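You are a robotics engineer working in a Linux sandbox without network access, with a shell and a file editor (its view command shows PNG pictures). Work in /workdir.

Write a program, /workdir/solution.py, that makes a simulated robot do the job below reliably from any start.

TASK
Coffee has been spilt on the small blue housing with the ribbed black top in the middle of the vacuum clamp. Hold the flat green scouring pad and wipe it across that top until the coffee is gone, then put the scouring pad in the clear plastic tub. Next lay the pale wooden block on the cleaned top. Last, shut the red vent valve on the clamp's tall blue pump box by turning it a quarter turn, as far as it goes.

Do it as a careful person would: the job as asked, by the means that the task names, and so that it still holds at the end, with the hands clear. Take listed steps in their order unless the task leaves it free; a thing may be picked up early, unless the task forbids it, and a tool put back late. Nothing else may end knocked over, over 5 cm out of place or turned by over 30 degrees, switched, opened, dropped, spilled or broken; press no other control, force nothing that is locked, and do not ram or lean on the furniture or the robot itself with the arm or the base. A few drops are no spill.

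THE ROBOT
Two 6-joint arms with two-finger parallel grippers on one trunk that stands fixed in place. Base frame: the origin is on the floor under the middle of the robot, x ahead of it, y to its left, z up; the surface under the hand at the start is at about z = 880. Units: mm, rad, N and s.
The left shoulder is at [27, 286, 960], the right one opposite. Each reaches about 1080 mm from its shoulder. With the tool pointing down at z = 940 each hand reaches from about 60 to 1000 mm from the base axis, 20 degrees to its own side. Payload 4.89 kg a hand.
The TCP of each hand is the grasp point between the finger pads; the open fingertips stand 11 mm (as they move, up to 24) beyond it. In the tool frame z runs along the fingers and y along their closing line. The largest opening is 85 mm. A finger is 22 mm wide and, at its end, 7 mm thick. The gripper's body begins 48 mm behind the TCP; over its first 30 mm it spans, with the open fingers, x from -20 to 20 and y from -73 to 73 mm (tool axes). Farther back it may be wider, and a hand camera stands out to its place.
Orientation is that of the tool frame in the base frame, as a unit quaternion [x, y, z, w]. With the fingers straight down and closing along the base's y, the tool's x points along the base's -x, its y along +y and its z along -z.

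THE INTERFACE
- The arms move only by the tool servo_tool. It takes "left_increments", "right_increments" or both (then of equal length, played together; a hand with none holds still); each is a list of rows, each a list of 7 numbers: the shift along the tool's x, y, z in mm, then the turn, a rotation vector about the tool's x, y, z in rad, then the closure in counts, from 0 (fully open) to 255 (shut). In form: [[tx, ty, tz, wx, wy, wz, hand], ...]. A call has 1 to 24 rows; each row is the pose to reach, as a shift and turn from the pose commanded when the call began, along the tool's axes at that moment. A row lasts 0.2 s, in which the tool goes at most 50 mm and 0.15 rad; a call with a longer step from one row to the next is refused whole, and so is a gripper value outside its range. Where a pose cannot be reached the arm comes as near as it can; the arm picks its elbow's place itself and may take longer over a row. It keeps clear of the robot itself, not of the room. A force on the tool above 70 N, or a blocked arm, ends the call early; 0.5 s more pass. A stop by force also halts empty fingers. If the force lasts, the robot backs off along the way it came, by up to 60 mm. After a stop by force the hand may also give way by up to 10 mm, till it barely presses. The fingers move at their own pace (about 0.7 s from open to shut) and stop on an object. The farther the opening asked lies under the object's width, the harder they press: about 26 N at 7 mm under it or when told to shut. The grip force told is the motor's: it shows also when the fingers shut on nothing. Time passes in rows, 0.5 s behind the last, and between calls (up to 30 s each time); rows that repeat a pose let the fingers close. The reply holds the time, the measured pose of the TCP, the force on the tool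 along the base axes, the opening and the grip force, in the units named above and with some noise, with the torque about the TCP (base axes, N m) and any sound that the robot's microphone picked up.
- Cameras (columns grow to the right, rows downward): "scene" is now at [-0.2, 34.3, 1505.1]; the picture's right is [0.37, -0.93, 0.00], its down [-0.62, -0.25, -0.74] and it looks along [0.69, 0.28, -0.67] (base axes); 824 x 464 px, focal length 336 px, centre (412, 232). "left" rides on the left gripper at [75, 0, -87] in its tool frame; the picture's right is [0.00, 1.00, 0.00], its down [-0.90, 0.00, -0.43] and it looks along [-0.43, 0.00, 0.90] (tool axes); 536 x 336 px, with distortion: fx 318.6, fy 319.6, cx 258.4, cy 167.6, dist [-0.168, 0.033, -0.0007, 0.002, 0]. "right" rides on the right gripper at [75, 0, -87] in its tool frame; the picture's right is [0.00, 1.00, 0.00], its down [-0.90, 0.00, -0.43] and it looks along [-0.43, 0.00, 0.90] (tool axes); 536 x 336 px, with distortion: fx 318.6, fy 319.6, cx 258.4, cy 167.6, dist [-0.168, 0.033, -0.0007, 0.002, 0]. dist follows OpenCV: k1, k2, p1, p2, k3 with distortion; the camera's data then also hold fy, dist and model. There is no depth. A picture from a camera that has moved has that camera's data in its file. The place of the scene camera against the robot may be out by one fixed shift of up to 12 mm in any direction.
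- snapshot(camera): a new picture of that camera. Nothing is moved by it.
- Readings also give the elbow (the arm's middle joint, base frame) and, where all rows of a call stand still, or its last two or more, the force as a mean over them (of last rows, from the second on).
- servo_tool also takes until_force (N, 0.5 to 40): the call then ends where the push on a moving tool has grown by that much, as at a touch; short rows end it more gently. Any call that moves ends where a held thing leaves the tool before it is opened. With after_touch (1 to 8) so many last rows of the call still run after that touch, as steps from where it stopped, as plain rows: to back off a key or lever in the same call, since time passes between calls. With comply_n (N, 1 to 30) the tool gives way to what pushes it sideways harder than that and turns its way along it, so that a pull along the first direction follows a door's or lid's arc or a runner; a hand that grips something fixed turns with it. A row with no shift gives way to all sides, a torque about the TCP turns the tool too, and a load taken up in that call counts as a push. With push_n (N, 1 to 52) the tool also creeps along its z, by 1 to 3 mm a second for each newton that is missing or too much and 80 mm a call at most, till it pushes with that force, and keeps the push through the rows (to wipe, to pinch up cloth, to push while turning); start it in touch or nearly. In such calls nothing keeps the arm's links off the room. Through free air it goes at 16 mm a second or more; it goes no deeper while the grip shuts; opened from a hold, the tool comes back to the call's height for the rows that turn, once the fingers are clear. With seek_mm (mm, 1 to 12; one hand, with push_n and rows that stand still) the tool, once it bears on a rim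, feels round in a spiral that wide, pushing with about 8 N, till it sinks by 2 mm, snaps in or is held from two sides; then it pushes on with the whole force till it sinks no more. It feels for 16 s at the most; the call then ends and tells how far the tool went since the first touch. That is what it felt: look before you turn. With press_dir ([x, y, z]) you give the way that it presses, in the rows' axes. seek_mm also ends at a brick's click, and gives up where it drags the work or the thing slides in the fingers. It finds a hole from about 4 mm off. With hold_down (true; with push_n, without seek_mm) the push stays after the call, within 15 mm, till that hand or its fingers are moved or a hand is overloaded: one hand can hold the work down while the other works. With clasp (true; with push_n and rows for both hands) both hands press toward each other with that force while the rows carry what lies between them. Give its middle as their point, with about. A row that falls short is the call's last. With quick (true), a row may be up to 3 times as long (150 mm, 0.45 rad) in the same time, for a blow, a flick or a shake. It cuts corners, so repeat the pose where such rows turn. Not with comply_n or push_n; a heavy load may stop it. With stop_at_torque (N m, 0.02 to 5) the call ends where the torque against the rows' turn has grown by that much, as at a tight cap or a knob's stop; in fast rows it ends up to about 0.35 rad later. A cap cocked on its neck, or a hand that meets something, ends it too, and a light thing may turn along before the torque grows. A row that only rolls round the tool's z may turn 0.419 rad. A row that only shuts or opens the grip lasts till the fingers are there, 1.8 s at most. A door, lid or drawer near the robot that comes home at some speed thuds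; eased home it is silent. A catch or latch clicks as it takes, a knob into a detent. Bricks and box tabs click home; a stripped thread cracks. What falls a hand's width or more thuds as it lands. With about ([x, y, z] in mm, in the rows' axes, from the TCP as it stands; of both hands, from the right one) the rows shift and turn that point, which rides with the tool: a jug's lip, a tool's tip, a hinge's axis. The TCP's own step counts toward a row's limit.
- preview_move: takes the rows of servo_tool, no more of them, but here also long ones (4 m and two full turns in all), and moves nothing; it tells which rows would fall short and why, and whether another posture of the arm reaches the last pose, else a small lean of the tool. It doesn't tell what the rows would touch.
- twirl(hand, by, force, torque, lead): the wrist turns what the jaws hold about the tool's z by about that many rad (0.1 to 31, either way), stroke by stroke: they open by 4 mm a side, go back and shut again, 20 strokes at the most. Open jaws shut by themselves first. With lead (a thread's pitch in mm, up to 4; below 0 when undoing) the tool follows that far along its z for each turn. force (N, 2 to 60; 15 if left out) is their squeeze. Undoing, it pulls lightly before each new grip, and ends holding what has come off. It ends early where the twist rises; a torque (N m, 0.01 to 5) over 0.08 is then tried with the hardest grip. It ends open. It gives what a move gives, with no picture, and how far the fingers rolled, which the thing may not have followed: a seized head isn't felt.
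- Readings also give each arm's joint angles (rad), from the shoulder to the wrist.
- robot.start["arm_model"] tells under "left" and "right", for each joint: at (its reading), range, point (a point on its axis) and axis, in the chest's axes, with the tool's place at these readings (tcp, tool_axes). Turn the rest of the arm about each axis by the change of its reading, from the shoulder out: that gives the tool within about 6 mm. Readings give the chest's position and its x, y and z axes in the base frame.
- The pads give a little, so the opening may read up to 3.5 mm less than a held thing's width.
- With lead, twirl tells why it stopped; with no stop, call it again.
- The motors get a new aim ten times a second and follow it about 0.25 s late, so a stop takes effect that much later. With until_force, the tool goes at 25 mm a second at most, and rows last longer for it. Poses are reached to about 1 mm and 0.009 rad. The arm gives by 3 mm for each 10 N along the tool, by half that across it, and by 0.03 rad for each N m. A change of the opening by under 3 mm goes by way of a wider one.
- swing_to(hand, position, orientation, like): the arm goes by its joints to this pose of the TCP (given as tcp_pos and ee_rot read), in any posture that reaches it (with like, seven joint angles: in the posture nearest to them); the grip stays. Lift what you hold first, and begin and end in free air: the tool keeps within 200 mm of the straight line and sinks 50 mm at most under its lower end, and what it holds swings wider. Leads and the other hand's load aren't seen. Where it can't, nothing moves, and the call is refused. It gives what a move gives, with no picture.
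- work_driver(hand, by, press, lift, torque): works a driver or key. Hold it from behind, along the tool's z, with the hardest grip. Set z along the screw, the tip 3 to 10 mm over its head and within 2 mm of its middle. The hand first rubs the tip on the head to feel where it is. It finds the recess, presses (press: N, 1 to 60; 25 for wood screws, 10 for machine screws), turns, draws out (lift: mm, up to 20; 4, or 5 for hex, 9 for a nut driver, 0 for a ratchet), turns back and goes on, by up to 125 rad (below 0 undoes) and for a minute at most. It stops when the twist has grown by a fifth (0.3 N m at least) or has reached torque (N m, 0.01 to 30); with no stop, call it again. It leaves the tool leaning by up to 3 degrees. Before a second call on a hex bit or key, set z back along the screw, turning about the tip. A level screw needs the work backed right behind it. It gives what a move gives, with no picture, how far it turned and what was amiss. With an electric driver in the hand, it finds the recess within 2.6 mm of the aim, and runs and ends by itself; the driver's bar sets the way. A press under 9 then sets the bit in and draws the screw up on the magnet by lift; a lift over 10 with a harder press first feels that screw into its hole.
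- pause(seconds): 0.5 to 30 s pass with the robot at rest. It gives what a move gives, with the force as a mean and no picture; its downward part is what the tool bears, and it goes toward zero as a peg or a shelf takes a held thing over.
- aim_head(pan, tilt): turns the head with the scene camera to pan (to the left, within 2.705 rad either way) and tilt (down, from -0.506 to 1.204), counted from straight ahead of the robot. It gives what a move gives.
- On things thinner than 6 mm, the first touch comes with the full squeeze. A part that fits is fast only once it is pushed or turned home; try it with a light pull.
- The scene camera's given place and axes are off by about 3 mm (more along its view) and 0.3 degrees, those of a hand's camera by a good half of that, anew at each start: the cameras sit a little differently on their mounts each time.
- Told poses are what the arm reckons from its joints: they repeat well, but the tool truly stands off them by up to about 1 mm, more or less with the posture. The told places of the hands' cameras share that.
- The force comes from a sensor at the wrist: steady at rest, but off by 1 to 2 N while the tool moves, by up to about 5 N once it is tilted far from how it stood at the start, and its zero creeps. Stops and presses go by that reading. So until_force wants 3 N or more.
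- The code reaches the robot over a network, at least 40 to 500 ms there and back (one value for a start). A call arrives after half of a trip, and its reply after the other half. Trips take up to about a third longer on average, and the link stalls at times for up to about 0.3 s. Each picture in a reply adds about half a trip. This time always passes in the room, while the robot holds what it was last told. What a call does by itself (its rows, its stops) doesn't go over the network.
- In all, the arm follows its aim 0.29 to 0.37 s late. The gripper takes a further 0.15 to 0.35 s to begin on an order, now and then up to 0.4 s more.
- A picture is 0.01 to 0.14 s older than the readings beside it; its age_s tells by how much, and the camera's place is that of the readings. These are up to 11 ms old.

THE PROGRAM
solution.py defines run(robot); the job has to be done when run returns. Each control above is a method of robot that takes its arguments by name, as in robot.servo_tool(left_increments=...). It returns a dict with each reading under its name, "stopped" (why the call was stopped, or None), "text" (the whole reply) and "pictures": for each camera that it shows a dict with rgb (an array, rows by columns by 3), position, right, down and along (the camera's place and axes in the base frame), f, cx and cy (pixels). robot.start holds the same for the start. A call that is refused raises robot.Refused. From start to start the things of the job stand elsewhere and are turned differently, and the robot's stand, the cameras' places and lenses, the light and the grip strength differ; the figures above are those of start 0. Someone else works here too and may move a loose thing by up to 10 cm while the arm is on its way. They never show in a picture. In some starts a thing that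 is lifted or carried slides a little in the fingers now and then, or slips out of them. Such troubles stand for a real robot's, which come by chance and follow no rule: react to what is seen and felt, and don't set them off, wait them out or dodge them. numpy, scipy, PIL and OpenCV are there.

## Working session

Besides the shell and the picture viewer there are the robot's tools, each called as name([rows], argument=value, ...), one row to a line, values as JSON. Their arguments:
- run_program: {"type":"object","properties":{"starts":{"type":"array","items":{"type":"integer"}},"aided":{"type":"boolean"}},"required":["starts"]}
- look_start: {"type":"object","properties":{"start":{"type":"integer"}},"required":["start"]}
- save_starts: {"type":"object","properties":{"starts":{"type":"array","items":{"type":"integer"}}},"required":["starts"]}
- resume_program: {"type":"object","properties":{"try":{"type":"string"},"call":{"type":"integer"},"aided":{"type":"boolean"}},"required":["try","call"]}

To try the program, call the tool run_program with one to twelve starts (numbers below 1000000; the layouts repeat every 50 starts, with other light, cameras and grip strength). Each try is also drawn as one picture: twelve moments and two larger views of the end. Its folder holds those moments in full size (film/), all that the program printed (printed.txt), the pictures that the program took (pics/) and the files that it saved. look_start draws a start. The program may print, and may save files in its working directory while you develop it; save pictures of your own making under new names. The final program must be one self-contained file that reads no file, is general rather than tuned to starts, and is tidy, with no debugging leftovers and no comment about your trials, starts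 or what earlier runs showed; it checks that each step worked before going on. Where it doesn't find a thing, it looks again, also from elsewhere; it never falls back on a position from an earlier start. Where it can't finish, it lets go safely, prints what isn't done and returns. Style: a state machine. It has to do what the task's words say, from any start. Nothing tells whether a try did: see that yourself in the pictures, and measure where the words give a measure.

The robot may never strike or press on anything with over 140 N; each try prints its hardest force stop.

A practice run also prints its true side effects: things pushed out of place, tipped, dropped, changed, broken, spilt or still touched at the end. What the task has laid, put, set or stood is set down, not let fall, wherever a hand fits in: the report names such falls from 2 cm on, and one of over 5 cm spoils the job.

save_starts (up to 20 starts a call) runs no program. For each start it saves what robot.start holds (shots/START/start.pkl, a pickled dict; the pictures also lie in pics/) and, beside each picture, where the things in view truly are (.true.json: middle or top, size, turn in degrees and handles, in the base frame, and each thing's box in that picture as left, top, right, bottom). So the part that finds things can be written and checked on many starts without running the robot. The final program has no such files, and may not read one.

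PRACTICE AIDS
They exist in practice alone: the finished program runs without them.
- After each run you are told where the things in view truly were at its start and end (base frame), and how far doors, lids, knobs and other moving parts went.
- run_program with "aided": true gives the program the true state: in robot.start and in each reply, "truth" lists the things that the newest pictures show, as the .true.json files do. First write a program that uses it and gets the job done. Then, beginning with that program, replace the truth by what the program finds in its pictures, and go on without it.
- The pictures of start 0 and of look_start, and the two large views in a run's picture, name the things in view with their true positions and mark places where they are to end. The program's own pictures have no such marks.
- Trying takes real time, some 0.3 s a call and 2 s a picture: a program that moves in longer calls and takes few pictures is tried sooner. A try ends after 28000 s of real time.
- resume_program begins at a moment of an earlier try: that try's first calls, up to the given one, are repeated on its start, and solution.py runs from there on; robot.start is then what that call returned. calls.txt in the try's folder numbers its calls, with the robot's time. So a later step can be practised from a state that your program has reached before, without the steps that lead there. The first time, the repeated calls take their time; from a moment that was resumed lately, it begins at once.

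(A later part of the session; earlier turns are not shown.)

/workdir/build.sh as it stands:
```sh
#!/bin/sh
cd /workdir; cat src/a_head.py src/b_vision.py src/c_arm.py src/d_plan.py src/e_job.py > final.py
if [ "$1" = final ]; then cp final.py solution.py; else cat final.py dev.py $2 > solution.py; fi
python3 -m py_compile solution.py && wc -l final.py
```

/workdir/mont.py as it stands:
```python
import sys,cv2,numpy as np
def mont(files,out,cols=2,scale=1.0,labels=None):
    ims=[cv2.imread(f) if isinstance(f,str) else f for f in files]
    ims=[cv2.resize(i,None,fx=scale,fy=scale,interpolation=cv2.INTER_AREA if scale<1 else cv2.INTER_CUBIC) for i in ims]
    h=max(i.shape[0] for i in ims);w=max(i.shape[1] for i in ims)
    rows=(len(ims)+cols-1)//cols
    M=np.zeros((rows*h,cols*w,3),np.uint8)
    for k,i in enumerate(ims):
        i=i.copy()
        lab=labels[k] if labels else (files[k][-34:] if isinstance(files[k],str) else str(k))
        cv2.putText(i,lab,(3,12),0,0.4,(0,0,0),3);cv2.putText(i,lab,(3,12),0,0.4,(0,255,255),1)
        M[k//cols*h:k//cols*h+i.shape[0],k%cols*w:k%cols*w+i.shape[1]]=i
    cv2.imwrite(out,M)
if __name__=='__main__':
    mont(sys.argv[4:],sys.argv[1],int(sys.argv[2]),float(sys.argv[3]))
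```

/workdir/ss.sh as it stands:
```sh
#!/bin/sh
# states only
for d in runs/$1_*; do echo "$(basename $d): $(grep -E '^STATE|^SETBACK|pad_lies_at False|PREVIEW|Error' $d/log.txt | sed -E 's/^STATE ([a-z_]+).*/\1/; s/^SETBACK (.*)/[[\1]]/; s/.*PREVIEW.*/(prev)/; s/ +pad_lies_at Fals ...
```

run_program(starts=[163,116,117,120,121,123,124,126,128,179,130,139], aided=true)

```text
start 163: the program ran to its end; ended at 279 s after 125 calls; force stops 0; side effects: none; picture: runs/033_start163/film.png
truly, at the start (base frame, mm): scouring pad middle [353.0, 120.0, 885.0], turned -28.0 degrees; plastic drip tub middle [434.0, 543.0, 905.0], turned 22.0 degrees; pine offcut middle [659.0, 100.0, 898.0], turned -45.0 degrees; vacuum clamp pod top [458.0, -210.0, 965.0], turned -90.0 degrees; vacuum clamp vent valve middle [723.0, -260.0, 1061.0], turned to 90.0 degrees (shut 0.0, open 90.0); cabinet hinge arm middle [711.0, 300.0, 904.0], turned to -0.0 degrees (shut 0.0, open 100.0); vacuum clamp switch middle [283.0, -130.0, 916.0], slid to 0.0 (shut 0.0, open 14.0); cabinet hinge middle [711.0, 335.0, 891.0], turned -90.0 degrees; cabinet hinge arm middle [712.0, 400.0, 904.0], turned to -0.0 degrees (shut 0.0, open 100.0); cabinet hinge arm middle [783.0, 301.0, 904.0], turned to -0.0 degrees (shut 0.0, open 100.0)
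truly, at the end (base frame, mm): scouring pad middle [427.0, 542.0, 912.0], turned 25.0 degrees; plastic drip tub middle [432.0, 547.0, 905.0], turned 23.0 degrees; pine offcut middle [458.0, -211.0, 983.0], turned 0.0 degrees; vacuum clamp pod top [458.0, -210.0, 965.0], turned -90.0 degrees; vacuum clamp vent valve middle [723.0, -260.0, 1061.0], turned to 0.0 degrees (shut 0.0, open 90.0); bare fibreboard door middle [458.0, -724.0, 925.0], turned -88.0 degrees; bare fibreboard door middle [458.0, -722.0, 907.0], turned -89.0 degrees; cabinet hinge arm middle [711.0, 300.0, 904.0], turned to -0.0 degrees (shut 0.0, open 100.0); bare fibreboard door middle [458.0, -720.0, 889.0], turned -90.0 degrees; cabinet hinge arm middle [712.0, 400.0, 904.0], turned to -0.0 degrees (shut 0.0, open 100.0)
truly, parts that move: vacuum clamp vent valve turns from 0 (shut) to 90 (open) degrees: 90 at the start, -0 to 90 on the way, 0 at the end; cabinet hinge arm turns from 0 (shut) to 100 (open) degrees: -0 at the start, -0 to -0 on the way, -0 at the end; vacuum clamp switch slides from 0 (shut) to 14 (open) mm: 0 at the start, 0 to 0 on the way, 0 at the end; cabinet hinge arm turns from 0 (shut) to 100 (open) degrees: -0 at the start, -0 to -0 on the way, -0 at the end; cabinet hinge arm turns from 0 (shut) to 100 (open) degrees: -0 at the start, -0 to -0 on the way, -0 at the end; cabinet hinge arm turns from 0 (shut) to 100 (open) degrees: -0 at the start, -0 to -0 on the way, -0 at the end; cabinet hinge arm turns from 0 (shut) to 100 (open) degrees: -0 at the start, -0 to -0 on the way, -0 at the end; cabinet hinge arm turns from 0 (shut) to 100 (open) degrees: -0 at the start, -0 to -0 on the way, -0 at the end
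The job is done.

start 116: the program ran to its end; ended at 236 s after 110 calls; force stops 0; side effects: none; picture: runs/033_start116/film.png
truly, at the start (base frame, mm): scouring pad middle [396.0, 33.0, 885.0], turned -87.0 degrees; plastic drip tub middle [408.0, 398.0, 905.0], turned 68.0 degrees; pine offcut middle [615.0, 144.0, 898.0], turned -151.0 degrees; vacuum clamp pod top [558.0, -210.0, 965.0], turned -90.0 degrees; vacuum clamp vent valve middle [823.0, -260.0, 1061.0], turned to 90.0 degrees (shut 0.0, open 90.0); vacuum clamp switch middle [383.0, -130.0, 916.0], slid to 0.0 (shut 0.0, open 14.0)
truly, at the end (base frame, mm): scouring pad middle [404.0, 389.0, 912.0], turned 71.0 degrees; plastic drip tub middle [404.0, 399.0, 905.0], turned 69.0 degrees; pine offcut middle [557.0, -210.0, 983.0], turned 180.0 degrees; vacuum clamp pod top [558.0, -210.0, 965.0], turned -90.0 degrees; vacuum clamp vent valve middle [823.0, -260.0, 1061.0], turned to -0.0 degrees (shut 0.0, open 90.0); bare fibreboard door middle [558.0, -724.0, 925.0], turned -88.0 degrees
truly, parts that move: vacuum clamp vent valve turns from 0 (shut) to 90 (open) degrees: 90 at the start, -0 to 90 on the way, -0 at the end; vacuum clamp switch slides from 0 (shut) to 14 (open) mm: 0 at the start, 0 to 0 on the way, 0 at the end; cabinet hinge arm turns from 0 (shut) to 100 (open) degrees: -0 at the start, -0 to -0 on the way, -0 at the end; cabinet hinge arm turns from 0 (shut) to 100 (open) degrees: -0 at the start, -0 to -0 on the way, -0 at the end; cabinet hinge arm turns from 0 (shut) to 100 (open) degrees: -0 at the start, -0 to -0 on the way, -0 at the end; cabinet hinge arm turns from 0 (shut) to 100 (open) degrees: -0 at the start, -0 to -0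 on the way, -0 at the end; cabinet hinge arm turns from 0 (shut) to 100 (open) degrees: -0 at the start, -0 to -0 on the way, -0 at the end; cabinet hinge arm turns from 0 (shut) to 100 (open) degrees: -0 at the start, -0 to -0 on the way, -0 at the end
The job is done.

start 117: the program ran to its end; ended at 251 s after 132 calls; force stops 0; side effects: none; picture: runs/033_start117/film.png
truly, at the start (base frame, mm): scouring pad middle [270.0, 92.0, 885.0], turned 90.0 degrees; plastic drip tub middle [495.0, 362.0, 905.0], turned -11.0 degrees; pine offcut middle [431.0, 110.0, 898.0], turned 51.0 degrees; vacuum clamp pod top [458.0, -260.0, 965.0], turned -90.0 degrees; vacuum clamp vent valve middle [723.0, -310.0, 1061.0], turned to 90.0 degrees (shut 0.0, open 90.0); vacuum clamp switch middle [283.0, -180.0, 916.0], slid to 0.0 (shut 0.0, open 14.0); cabinet hinge arm middle [711.0, 250.0, 904.0], turned to -0.0 degrees (shut 0.0, open 100.0)
truly, at the end (base frame, mm): scouring pad middle [503.0, 361.0, 912.0], turned 165.0 degrees; plastic drip tub middle [496.0, 366.0, 905.0], turned -12.0 degrees; pine offcut middle [458.0, -261.0, 983.0], turned 0.0 degrees; vacuum clamp pod top [458.0, -260.0, 965.0], turned -90.0 degrees; vacuum clamp vent valve middle [723.0, -310.0, 1061.0], turned to 0.0 degrees (shut 0.0, open 90.0); cabinet hinge arm middle [712.0, 350.0, 904.0], turned to -0.0 degrees (shut 0.0, open 100.0); bare fibreboard door middle [458.0, -774.0, 925.0], turned -88.0 degrees; cabinet hinge arm middle [711.0, 250.0, 904.0], turned to -0.0 degrees (shut 0.0, open 100.0)
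truly, parts that move: vacuum clamp vent valve turns from 0 (shut) to 90 (open) degrees: 90 at the start, -0 to 90 on the way, 0 at the end; vacuum clamp switch slides from 0 (shut) to 14 (open) mm: 0 at the start, 0 to 0 on the way, 0 at the end; cabinet hinge arm turns from 0 (shut) to 100 (open) degrees: -0 at the start, -0 to -0 on the way, -0 at the end; cabinet hinge arm turns from 0 (shut) to 100 (open) degrees: -0 at the start, -0 to -0 on the way, -0 at the end; cabinet hinge arm turns from 0 (shut) to 100 (open) degrees: -0 at the start, -0 to -0 on the way, -0 at the end; cabinet hinge arm turns from 0 (shut) to 100 (open) degrees: -0 at the start, -0 to -0 on the way, -0 at the end; cabinet hinge arm turns from 0 (shut) to 100 (open) degrees: -0 at the start, -0 to -0 on the way, -0 at the end; cabinet hinge arm turns from 0 (shut) to 100 (open) degrees: -0 at the start, -0 to -0 on the way, -0 at the end
The job is done.

start 120: the program ran to its end; ended at 221 s after 109 calls; force stops 0; side effects: none; picture: runs/033_start120/film.png
truly, at the start (base frame, mm): scouring pad middle [292.0, 253.0, 884.0], turned 126.0 degrees; plastic drip tub middle [486.0, 526.0, 905.0], turned 170.0 degrees; pine offcut middle [552.0, 119.0, 898.0], turned 143.0 degrees; vacuum clamp pod top [458.0, -160.0, 965.0], turned -90.0 degrees; vacuum clamp vent valve middle [723.0, -210.0, 1061.0], turned to 90.0 degrees (shut 0.0, open 90.0); vacuum clamp switch middle [283.0, -80.0, 916.0], slid to 0.0 (shut 0.0, open 14.0); cabinet hinge arm middle [712.0, 349.0, 904.0], turned to -0.0 degrees (shut 0.0, open 100.0); cabinet hinge middle [711.0, 384.0, 891.0], turned -90.0 degrees; cabinet hinge arm middle [712.0, 450.0, 904.0], turned to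 -0.0 degrees (shut 0.0, open 100.0)
truly, at the end (base frame, mm): scouring pad middle [478.0, 530.0, 912.0], turned 175.0 degrees; plastic drip tub middle [487.0, 532.0, 905.0], turned 172.0 degrees; pine offcut middle [458.0, -160.0, 983.0], turned -180.0 degrees; vacuum clamp pod top [458.0, -160.0, 965.0], turned -90.0 degrees; vacuum clamp vent valve middle [723.0, -210.0, 1061.0], turned to -0.0 degrees (shut 0.0, open 90.0); bare fibreboard door middle [458.0, -674.0, 925.0], turned -88.0 degrees; bare fibreboard door middle [458.0, -672.0, 907.0], turned -89.0 degrees; bare fibreboard door middle [458.0, -670.0, 889.0], turned -90.0 degrees; cabinet hinge arm middle [712.0, 349.0, 904.0], turned to -0.0 degrees (shut 0.0, open 100.0)
truly, parts that move: vacuum clamp vent valve turns from 0 (shut) to 90 (open) degrees: 90 at the start, -0 to 90 on the way, -0 at the end; vacuum clamp switch slides from 0 (shut) to 14 (open) mm: 0 at the start, 0 to 0 on the way, 0 at the end; cabinet hinge arm turns from 0 (shut) to 100 (open) degrees: -0 at the start, -0 to -0 on the way, -0 at the end; cabinet hinge arm turns from 0 (shut) to 100 (open) degrees: -0 at the start, -0 to -0 on the way, -0 at the end; cabinet hinge arm turns from 0 (shut) to 100 (open) degrees: -0 at the start, -0 to -0 on the way, -0 at the end; cabinet hinge arm turns from 0 (shut) to 100 (open) degrees: -0 at the start, -0 to -0 on the way, -0 at the end; cabinet hinge arm turns from 0 (shut) to 100 (open) degrees: -0 at the start, -0 to -0 on the way, -0 at the end; cabinet hinge arm turns from 0 (shut) to 100 (open) degrees: -0 at the start, -0 to -0 on the way, -0 at the end
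The job is done.

start 121: the program ran to its end; ended at 252 s after 115 calls; force stops 0; side effects: none; picture: runs/033_start121/film.png
truly, at the start (base frame, mm): scouring pad middle [580.0, 71.0, 885.0], turned 90.0 degrees; plastic drip tub middle [575.0, 379.0, 905.0], turned -46.0 degrees; pine offcut middle [826.0, 124.0, 898.0], turned 112.0 degrees; vacuum clamp pod top [558.0, -160.0, 965.0], turned -90.0 degrees; vacuum clamp vent valve middle [823.0, -210.0, 1061.0], turned to 90.0 degrees (shut 0.0, open 90.0); vacuum clamp switch middle [383.0, -80.0, 916.0], slid to 0.0 (shut 0.0, open 14.0)
truly, at the end (base frame, mm): scouring pad middle [581.0, 373.0, 912.0], turned 130.0 degrees; plastic drip tub middle [578.0, 382.0, 905.0], turned -47.0 degrees; pine offcut middle [560.0, -161.0, 983.0], turned -180.0 degrees; vacuum clamp pod top [558.0, -160.0, 965.0], turned -90.0 degrees; vacuum clamp vent valve middle [823.0, -210.0, 1061.0], turned to -0.0 degrees (shut 0.0, open 90.0); bare fibreboard door middle [558.0, -674.0, 925.0], turned -88.0 degrees; bare fibreboard door middle [558.0, -672.0, 907.0], turned -89.0 degrees
truly, parts that move: vacuum clamp vent valve turns from 0 (shut) to 90 (open) degrees: 90 at the start, 0 to 90 on the way, -0 at the end; vacuum clamp switch slides from 0 (shut) to 14 (open) mm: 0 at the start, 0 to 0 on the way, 0 at the end; cabinet hinge arm turns from 0 (shut) to 100 (open) degrees: -0 at the start, -0 to -0 on the way, -0 at the end; cabinet hinge arm turns from 0 (shut) to 100 (open) degrees: -0 at the start, -0 to -0 on the way, -0 at the end; cabinet hinge arm turns from 0 (shut) to 100 (open) degrees: -0 at the start, -0 to -0 on the way, -0 at the end; cabinet hinge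 arm turns from 0 (shut) to 100 (open) degrees: -0 at the start, -0 to -0 on the way, -0 at the end; cabinet hinge arm turns from 0 (shut) to 100 (open) degrees: -0 at the start, -0 to -0 on the way, -0 at the end; cabinet hinge arm turns from 0 (shut) to 100 (open) degrees: -0 at the start, -0 to -0 on the way, -0 at the end
The job is done.

start 123: the program ran to its end; ended at 323 s after 173 calls; force stops 0; side effects: none; picture: runs/033_start123/film.png
truly, at the start (base frame, mm): scouring pad middle [347.0, 408.0, 885.0], turned 96.0 degrees; plastic drip tub middle [545.0, 523.0, 905.0], turned 2.0 degrees; pine offcut middle [412.0, 181.0, 898.0], turned 77.0 degrees; vacuum clamp pod top [458.0, -210.0, 965.0], turned -90.0 degrees; vacuum clamp vent valve middle [723.0, -260.0, 1061.0], turned to 90.0 degrees (shut 0.0, open 90.0); vacuum clamp switch middle [283.0, -130.0, 916.0], slid to 0.0 (shut 0.0, open 14.0)
truly, at the end (base frame, mm): scouring pad middle [550.0, 521.0, 912.0], turned 178.0 degrees; plastic drip tub middle [545.0, 524.0, 905.0], turned 1.0 degrees; pine offcut middle [459.0, -209.0, 983.0], turned 0.0 degrees; vacuum clamp pod top [458.0, -210.0, 965.0], turned -90.0 degrees; vacuum clamp vent valve middle [723.0, -260.0, 1061.0], turned to -0.0 degrees (shut 0.0, open 90.0); bare fibreboard door middle [458.0, -724.0, 925.0], turned -88.0 degrees; bare fibreboard door middle [458.0, -722.0, 907.0], turned -89.0 degrees; cabinet hinge arm middle [712.0, 299.0, 904.0], turned to -0.0 degrees (shut 0.0, open 100.0); bare fibreboard door middle [458.0, -720.0, 889.0], turned -90.0 degrees; cabinet hinge arm middle [712.0, 400.0, 904.0], turned to -0.0 degrees (shut 0.0, open 100.0)
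truly, parts that move: vacuum clamp vent valve turns from 0 (shut) to 90 (open) degrees: 90 at the start, -0 to 90 on the way, -0 at the end; vacuum clamp switch slides from 0 (shut) to 14 (open) mm: 0 at the start, 0 to 0 on the way, 0 at the end; cabinet hinge arm turns from 0 (shut) to 100 (open) degrees: -0 at the start, -0 to -0 on the way, -0 at the end; cabinet hinge arm turns from 0 (shut) to 100 (open) degrees: -0 at the start, -0 to -0 on the way, -0 at the end; cabinet hinge arm turns from 0 (shut) to 100 (open) degrees: -0 at the start, -0 to -0 on the way, -0 at the end; cabinet hinge arm turns from 0 (shut) to 100 (open) degrees: -0 at the start, -0 to -0 on the way, -0 at the end; cabinet hinge arm turns from 0 (shut) to 100 (open) degrees: -0 at the start, -0 to -0 on the way, -0 at the end; cabinet hinge arm turns from 0 (shut) to 100 (open) degrees: -0 at the start, -0 to -0 on the way, -0 at the end
set_block_aside: it slipped out of the left hand
The job is done.

start 124: the program ran to its end; ended at 257 s after 125 calls; force stops 0; side effects: none; picture: runs/033_start124/film.png
truly, at the start (base frame, mm): scouring pad middle [337.0, 377.0, 885.0], turned -71.0 degrees; plastic drip tub middle [517.0, 648.0, 905.0], turned -64.0 degrees; pine offcut middle [626.0, 146.0, 898.0], turned -154.0 degrees; vacuum clamp pod top [458.0, -160.0, 965.0], turned -90.0 degrees; vacuum clamp vent valve middle [723.0, -210.0, 1061.0], turned to 90.0 degrees (shut 0.0, open 90.0); vacuum clamp switch middle [283.0, -80.0, 916.0], slid to 0.0 (shut 0.0, open 14.0)
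truly, at the end (base frame, mm): scouring pad middle [514.0, 657.0, 912.0], turned -60.0 degrees; plastic drip tub middle [521.0, 650.0, 905.0], turned -63.0 degrees; pine offcut middle [458.0, -161.0, 983.0], turned 180.0 degrees; vacuum clamp pod top [458.0, -160.0, 965.0], turned -90.0 degrees; vacuum clamp vent valve middle [723.0, -210.0, 1061.0], turned to -0.0 degrees (shut 0.0, open 90.0); bare fibreboard door middle [458.0, -674.0, 925.0], turned -88.0 degrees; bare fibreboard door middle [458.0, -672.0, 907.0], turned -89.0 degrees; bare fibreboard door middle [458.0, -670.0, 889.0], turned -90.0 degrees; cabinet hinge arm middle [712.0, 349.0, 904.0], turned to -0.0 degrees (shut 0.0, open 100.0)
truly, parts that move: vacuum clamp vent valve turns from 0 (shut) to 90 (open) degrees: 90 at the start, -0 to 90 on the way, -0 at the end; vacuum clamp switch slides from 0 (shut) to 14 (open) mm: 0 at the start, 0 to 0 on the way, 0 at the end; cabinet hinge arm turns from 0 (shut) to 100 (open) degrees: -0 at the start, -0 to -0 on the way, -0 at the end; cabinet hinge arm turns from 0 (shut) to 100 (open) degrees: -0 at the start, -0 to -0 on the way, -0 at the end; cabinet hinge arm turns from 0 (shut) to 100 (open) degrees: -0 at the start, -0 to -0 on the way, -0 at the end; cabinet hinge arm turns from 0 (shut) to 100 (open) degrees: -0 at the start, -0 to -0 on the way, -0 at the end; cabinet hinge arm turns from 0 (shut) to 100 (open) degrees: -0 at the start, -0 to -0 on the way, -0 at the end; cabinet hinge arm turns from 0 (shut) to 100 (open) degrees: -0 at the start, -0 to -0 on the way, -0 at the end
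The job is done.

start 126: the program ran to its end; ended at 496 s after 238 calls; force stops 0; side effects: none; picture: runs/033_start126/film.png
truly, at the start (base frame, mm): scouring pad middle [340.0, 439.0, 885.0], turned -82.0 degrees; plastic drip tub middle [531.0, 674.0, 905.0], turned -157.0 degrees; pine offcut middle [584.0, 276.0, 898.0], turned 81.0 degrees; vacuum clamp pod top [508.0, -160.0, 965.0], turned -90.0 degrees; vacuum clamp vent valve middle [773.0, -210.0, 1061.0], turned to 90.0 degrees (shut 0.0, open 90.0); vacuum clamp switch middle [333.0, -80.0, 916.0], slid to 0.0 (shut 0.0, open 14.0)
truly, at the end (base frame, mm): scouring pad middle [512.0, 668.0, 914.0], turned -157.0 degrees; plastic drip tub middle [532.0, 676.0, 905.0], turned -157.0 degrees; pine offcut middle [509.0, -159.0, 983.0], turned 180.0 degrees; vacuum clamp pod top [508.0, -160.0, 965.0], turned -90.0 degrees; vacuum clamp vent valve middle [773.0, -210.0, 1061.0], turned to -0.0 degrees (shut 0.0, open 90.0); bare fibreboard door middle [508.0, -674.0, 925.0], turned -88.0 degrees; bare fibreboard door middle [508.0, -672.0, 907.0], turned -89.0 degrees; bare fibreboard door middle [508.0, -670.0, 889.0], turned -90.0 degrees
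truly, parts that move: vacuum clamp vent valve turns from 0 (shut) to 90 (open) degrees: 90 at the start, 0 to 90 on the way, -0 at the end; vacuum clamp switch slides from 0 (shut) to 14 (open) mm: 0 at the start, 0 to 0 on the way, 0 at the end; cabinet hinge arm turns from 0 (shut) to 100 (open) degrees: -0 at the start, -0 to -0 on the way, -0 at the end; cabinet hinge arm turns from 0 (shut) to 100 (open) degrees: -0 at the start, -0 to -0 on the way, -0 at the end; cabinet hinge arm turns from 0 (shut) to 100 (open) degrees: -0 at the start, -0 to -0 on the way, -0 at the end; cabinet hinge arm turns from 0 (shut) to 100 (open) degrees: -0 at the start, -0 to -0 on the way, -0 at the end; cabinet hinge arm turns from 0 (shut) to 100 (open) degrees: -0 at the start, -0 to -0 on the way, -0 at the end; cabinet hinge arm turns from 0 (shut) to 100 (open) degrees: -0 at the start, -0 to -0 on the way, -0 at the end
stow_pad: it slipped out of the left hand
The job is done.

start 128: the program ran to its end; ended at 257 s after 114 calls; force stops 0; side effects: none; picture: runs/033_start128/film.png
truly, at the start (base frame, mm): scouring pad middle [339.0, 202.0, 885.0], turned 136.0 degrees; plastic drip tub middle [546.0, 336.0, 905.0], turned 30.0 degrees; pine offcut middle [444.0, 56.0, 898.0], turned 172.0 degrees; vacuum clamp pod top [458.0, -160.0, 965.0], turned -90.0 degrees; vacuum clamp vent valve middle [723.0, -210.0, 1061.0], turned to 90.0 degrees (shut 0.0, open 90.0); vacuum clamp switch middle [283.0, -80.0, 916.0], slid to 0.0 (shut 0.0, open 14.0)
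truly, at the end (base frame, mm): scouring pad middle [549.0, 338.0, 911.0], turned -155.0 degrees; plastic drip tub middle [544.0, 339.0, 905.0], turned 28.0 degrees; pine offcut middle [459.0, -159.0, 983.0], turned -180.0 degrees; vacuum clamp pod top [458.0, -160.0, 965.0], turned -90.0 degrees; vacuum clamp vent valve middle [723.0, -210.0, 1061.0], turned to -0.0 degrees (shut 0.0, open 90.0); bare fibreboard door middle [458.0, -674.0, 925.0], turned -88.0 degrees; bare fibreboard door middle [458.0, -672.0, 907.0], turned -89.0 degrees; bare fibreboard door middle [458.0, -670.0, 889.0], turned -90.0 degrees; cabinet hinge arm middle [711.0, 350.0, 904.0], turned to -0.0 degrees (shut 0.0, open 100.0)
truly, parts that move: vacuum clamp vent valve turns from 0 (shut) to 90 (open) degrees: 90 at the start, 0 to 90 on the way, -0 at the end; vacuum clamp switch slides from 0 (shut) to 14 (open) mm: 0 at the start, 0 to 0 on the way, 0 at the end; cabinet hinge arm turns from 0 (shut) to 100 (open) degrees: -0 at the start, -0 to -0 on the way, -0 at the end; cabinet hinge arm turns from 0 (shut) to 100 (open) degrees: -0 at the start, -0 to -0 on the way, -0 at the end; cabinet hinge arm turns from 0 (shut) to 100 (open) degrees: -0 at the start, -0 to -0 on the way, -0 at the end; cabinet hinge arm turns from 0 (shut) to 100 (open) degrees: -0 at the start, -0 to -0 on the way, -0 at the end; cabinet hinge arm turns from 0 (shut) to 100 (open) degrees: -0 at the start, -0 to -0 on the way, -0 at the end; cabinet hinge arm turns from 0 (shut) to 100 (open) degrees: -0 at the start, -0 to -0 on the way, -0 at the end
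The job is done.

start 179: the program ran to its end; ended at 286 s after 115 calls; force stops 0; side effects: none; picture: runs/033_start179/film.png
truly, at the start (base frame, mm): scouring pad middle [345.0, 12.0, 885.0], turned 178.0 degrees; plastic drip tub middle [507.0, 506.0, 905.0], turned -90.0 degrees; pine offcut middle [826.0, 116.0, 898.0], turned -174.0 degrees; vacuum clamp pod top [508.0, -260.0, 965.0], turned -90.0 degrees; vacuum clamp vent valve middle [773.0, -310.0, 1061.0], turned to 90.0 degrees (shut 0.0, open 90.0); vacuum clamp switch middle [333.0, -180.0, 916.0], slid to 0.0 (shut 0.0, open 14.0)
truly, at the end (base frame, mm): scouring pad middle [508.0, 488.0, 914.0], turned -91.0 degrees; plastic drip tub middle [508.0, 507.0, 905.0], turned -91.0 degrees; pine offcut middle [508.0, -259.0, 983.0], turned -179.0 degrees; vacuum clamp pod top [508.0, -260.0, 965.0], turned -90.0 degrees; vacuum clamp vent valve middle [773.0, -310.0, 1061.0], turned to -0.0 degrees (shut 0.0, open 90.0)
truly, parts that move: vacuum clamp vent valve turns from 0 (shut) to 90 (open) degrees: 90 at the start, 0 to 90 on the way, -0 at the end; vacuum clamp switch slides from 0 (shut) to 14 (open) mm: 0 at the start, 0 to 0 on the way, 0 at the end; cabinet hinge arm turns from 0 (shut) to 100 (open) degrees: -0 at the start, -0 to -0 on the way, -0 at the end; cabinet hinge arm turns from 0 (shut) to 100 (open) degrees: -0 at the start, -0 to -0 on the way, -0 at the end; cabinet hinge arm turns from 0 (shut) to 100 (open) degrees: -0 at the start, -0 to -0 on the way, -0 at the end; cabinet hinge arm turns from 0 (shut) to 100 (open) degrees: -0 at the start, -0 to -0 on the way, -0 at the end; cabinet hinge arm turns from 0 (shut) to 100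 (open) degrees: -0 at the start, -0 to -0 on the way, -0 at the end; cabinet hinge arm turns from 0 (shut) to 100 (open) degrees: -0 at the start, -0 to -0 on the way, -0 at the end
The job is done.

start 130: the program ran to its end; ended at 264 s after 128 calls; force stops 0; side effects: none; picture: runs/033_start130/film.png
truly, at the start (base frame, mm): scouring pad middle [402.0, 273.0, 885.0], turned -4.0 degrees; plastic drip tub middle [539.0, 550.0, 905.0], turned -28.0 degrees; pine offcut middle [589.0, 271.0, 898.0], turned -72.0 degrees; vacuum clamp pod top [458.0, -210.0, 965.0], turned -90.0 degrees; vacuum clamp vent valve middle [723.0, -260.0, 1061.0], turned to 90.0 degrees (shut 0.0, open 90.0); vacuum clamp switch middle [283.0, -130.0, 916.0], slid to 0.0 (shut 0.0, open 14.0)
truly, at the end (base frame, mm): scouring pad middle [552.0, 542.0, 913.0], turned 151.0 degrees; plastic drip tub middle [539.0, 550.0, 905.0], turned -28.0 degrees; pine offcut middle [458.0, -210.0, 983.0], turned -180.0 degrees; vacuum clamp pod top [458.0, -210.0, 965.0], turned -90.0 degrees; vacuum clamp vent valve middle [723.0, -260.0, 1061.0], turned to -0.0 degrees (shut 0.0, open 90.0); bare fibreboard door middle [458.0, -724.0, 925.0], turned -88.0 degrees; bare fibreboard door middle [458.0, -722.0, 907.0], turned -89.0 degrees; cabinet hinge arm middle [712.0, 299.0, 904.0], turned to -0.0 degrees (shut 0.0, open 100.0); cabinet hinge arm middle [712.0, 400.0, 904.0], turned to -0.0 degrees (shut 0.0, open 100.0); bare fibreboard door middle [458.0, -720.0, 889.0], turned -90.0 degrees; cabinet hinge middle [711.0, 334.0, 891.0], turned -90.0 degrees
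truly, parts that move: vacuum clamp vent valve turns from 0 (shut) to 90 (open) degrees: 90 at the start, -0 to 90 on the way, -0 at the end; vacuum clamp switch slides from 0 (shut) to 14 (open) mm: 0 at the start, 0 to 0 on the way, 0 at the end; cabinet hinge arm turns from 0 (shut) to 100 (open) degrees: -0 at the start, -0 to -0 on the way, -0 at the end; cabinet hinge arm turns from 0 (shut) to 100 (open) degrees: -0 at the start, -0 to -0 on the way, -0 at the end; cabinet hinge arm turns from 0 (shut) to 100 (open) degrees: -0 at the start, -0 to -0 on the way, -0 at the end; cabinet hinge arm turns from 0 (shut) to 100 (open) degrees: -0 at the start, -0 to -0 on the way, -0 at the end; cabinet hinge arm turns from 0 (shut) to 100 (open) degrees: -0 at the start, -0 to -0 on the way, -0 at the end; cabinet hinge arm turns from 0 (shut) to 100 (open) degrees: -0 at the start, -0 to -0 on the way, -0 at the end
The job is done.

start 139: the program ran to its end; ended at 265 s after 129 calls; force stops 0; side effects: none; picture: runs/033_start139/film.png
truly, at the start (base frame, mm): scouring pad middle [370.0, 52.0, 885.0], turned -130.0 degrees; plastic drip tub middle [536.0, 388.0, 905.0], turned 134.0 degrees; pine offcut middle [788.0, 10.0, 898.0], turned 142.0 degrees; vacuum clamp pod top [508.0, -260.0, 965.0], turned -90.0 degrees; vacuum clamp vent valve middle [773.0, -310.0, 1061.0], turned to 90.0 degrees (shut 0.0, open 90.0); vacuum clamp switch middle [333.0, -180.0, 916.0], slid to 0.0 (shut 0.0, open 14.0)
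truly, at the end (base frame, mm): scouring pad middle [548.0, 378.0, 913.0], turned -46.0 degrees; plastic drip tub middle [536.0, 389.0, 905.0], turned 134.0 degrees; pine offcut middle [509.0, -259.0, 983.0], turned -180.0 degrees; vacuum clamp pod top [508.0, -260.0, 965.0], turned -90.0 degrees; vacuum clamp vent valve middle [773.0, -310.0, 1061.0], turned to -0.0 degrees (shut 0.0, open 90.0)
truly, parts that move: vacuum clamp vent valve turns from 0 (shut) to 90 (open) degrees: 90 at the start, -0 to 90 on the way, -0 at the end; vacuum clamp switch slides from 0 (shut) to 14 (open) mm: 0 at the start, 0 to 0 on the way, 0 at the end; cabinet hinge arm turns from 0 (shut) to 100 (open) degrees: -0 at the start, -0 to -0 on the way, -0 at the end; cabinet hinge arm turns from 0 (shut) to 100 (open) degrees: -0 at the start, -0 to -0 on the way, -0 at the end; cabinet hinge arm turns from 0 (shut) to 100 (open) degrees: -0 at the start, -0 to -0 on the way, -0 at the end; cabinet hinge arm turns from 0 (shut) to 100 (open) degrees: -0 at the start, -0 to -0 on the way, -0 at the end; cabinet hinge arm turns from 0 (shut) to 100 (open) degrees: -0 at the start, -0 to -0 on the way, -0 at the end; cabinet hinge arm turns from 0 (shut) to 100 (open) degrees: -0 at the start, -0 to -0 on the way, -0 at the end
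The job is done.
```

```bash
cd /workdir && ./ss.sh 033
```

```text
033_start116: S T W TUB B check_block V clear_hands 
033_start117: S T wipe regrip_pad W TUB B check_block V clear_hands 
033_start120: S T W TUB B check_block V clear_hands 
033_start121: S T W TUB B check_block V clear_hands 
033_start123: S find_block take_block set_block_aside [[SLIP]] nb S find_block take_block set_block_aside S S T W TUB B check_block V clear_hands 
033_start124: S S T W TUB B check_block V clear_hands 
033_start126: S S T W stow_pad [[SLIP]] nb N N S nudge_pad nb S S S T TUB B check_block V clear_hands 
033_start128: S T W TUB B check_block V clear_hands 
033_start130: S S T W TUB B check_block V clear_hands 
033_start139: S (moved) S T W TUB B check_block V clear_hands 
033_start163: S T W TUB find_block take_block B check_block V clear_hands 
033_start179: S T W TUB B check_block V clear_hands 
```

```bash
cd /workdir && rm -rf src_v5 && cp -r src src_v5 && ./build.sh final && cat > cof.py <<'EOF'
import sys,glob,json,cv2,numpy as np
from mont import mont
ims=[];labs=[]
for d in sorted(sum((glob.glob(f'runs/{n}_*') for n in sys.argv[1:]),[])):
    fs=[]
    for f in sorted(glob.glob(d+'/pics/*_right.json')):
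        c=json.load(open(f))
        if 'along' in c and c['along'][1]>0.6: fs.append(f.replace('.json','.png'))
    for f,t in ((fs[0],'before'),(fs[-1],'after')):
        ims.append(cv2.imread(f)[120:260,170:345]); labs.append(d.split('start')[1]+' '+t)
mont(ims,'pics/m.png',6,1.15,labs)
EOF
python3 cof.py 033 029; python3 - <<'EOF'
import ast,re,collections
s=open('/workdir/solution.py').read(); t=ast.parse(s)
words=collections.Counter(re.findall(r'[A-Za-z_]\w*',s))
names=set()
for n in ast.walk(t):
    if isinstance(n,(ast.FunctionDef,ast.ClassDef)): names.add(n.name)
    elif isinstance(n,ast.Name) and isinstance(n.ctx,ast.Store): names.add(n.id)
    elif isinstance(n,ast.alias): names.add(n.asname or n.name)
    elif isinstance(n,ast.Attribute) and isinstance(n.ctx,ast.Store): names.add(n.attr)
print('unused',[n for n in names if words[n]<2])
for f in ast.walk(t):
    if isinstance(f,ast.FunctionDef):
        st={n.id for n in ast.walk(f) if isinstance(n,ast.Name) and isinstance(n.ctx,ast.Store)}|{a.arg for a in f.args.args}
        ld={n.id for n in ast.walk(f) if isinstance(n,ast.Name) and isinstance(n.ctx,ast.Load)}
        u=st-ld-{'_','self'}
        if u: print(f.name,u)
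print(max(map(len,s.splitlines())), re.findall(r'(?i)truth|open\(|debug|trial|start \d',s))
EOF
```

```text
1506 final.py
unused ['__matmul__']
looks_green {'around'}
129 []
```

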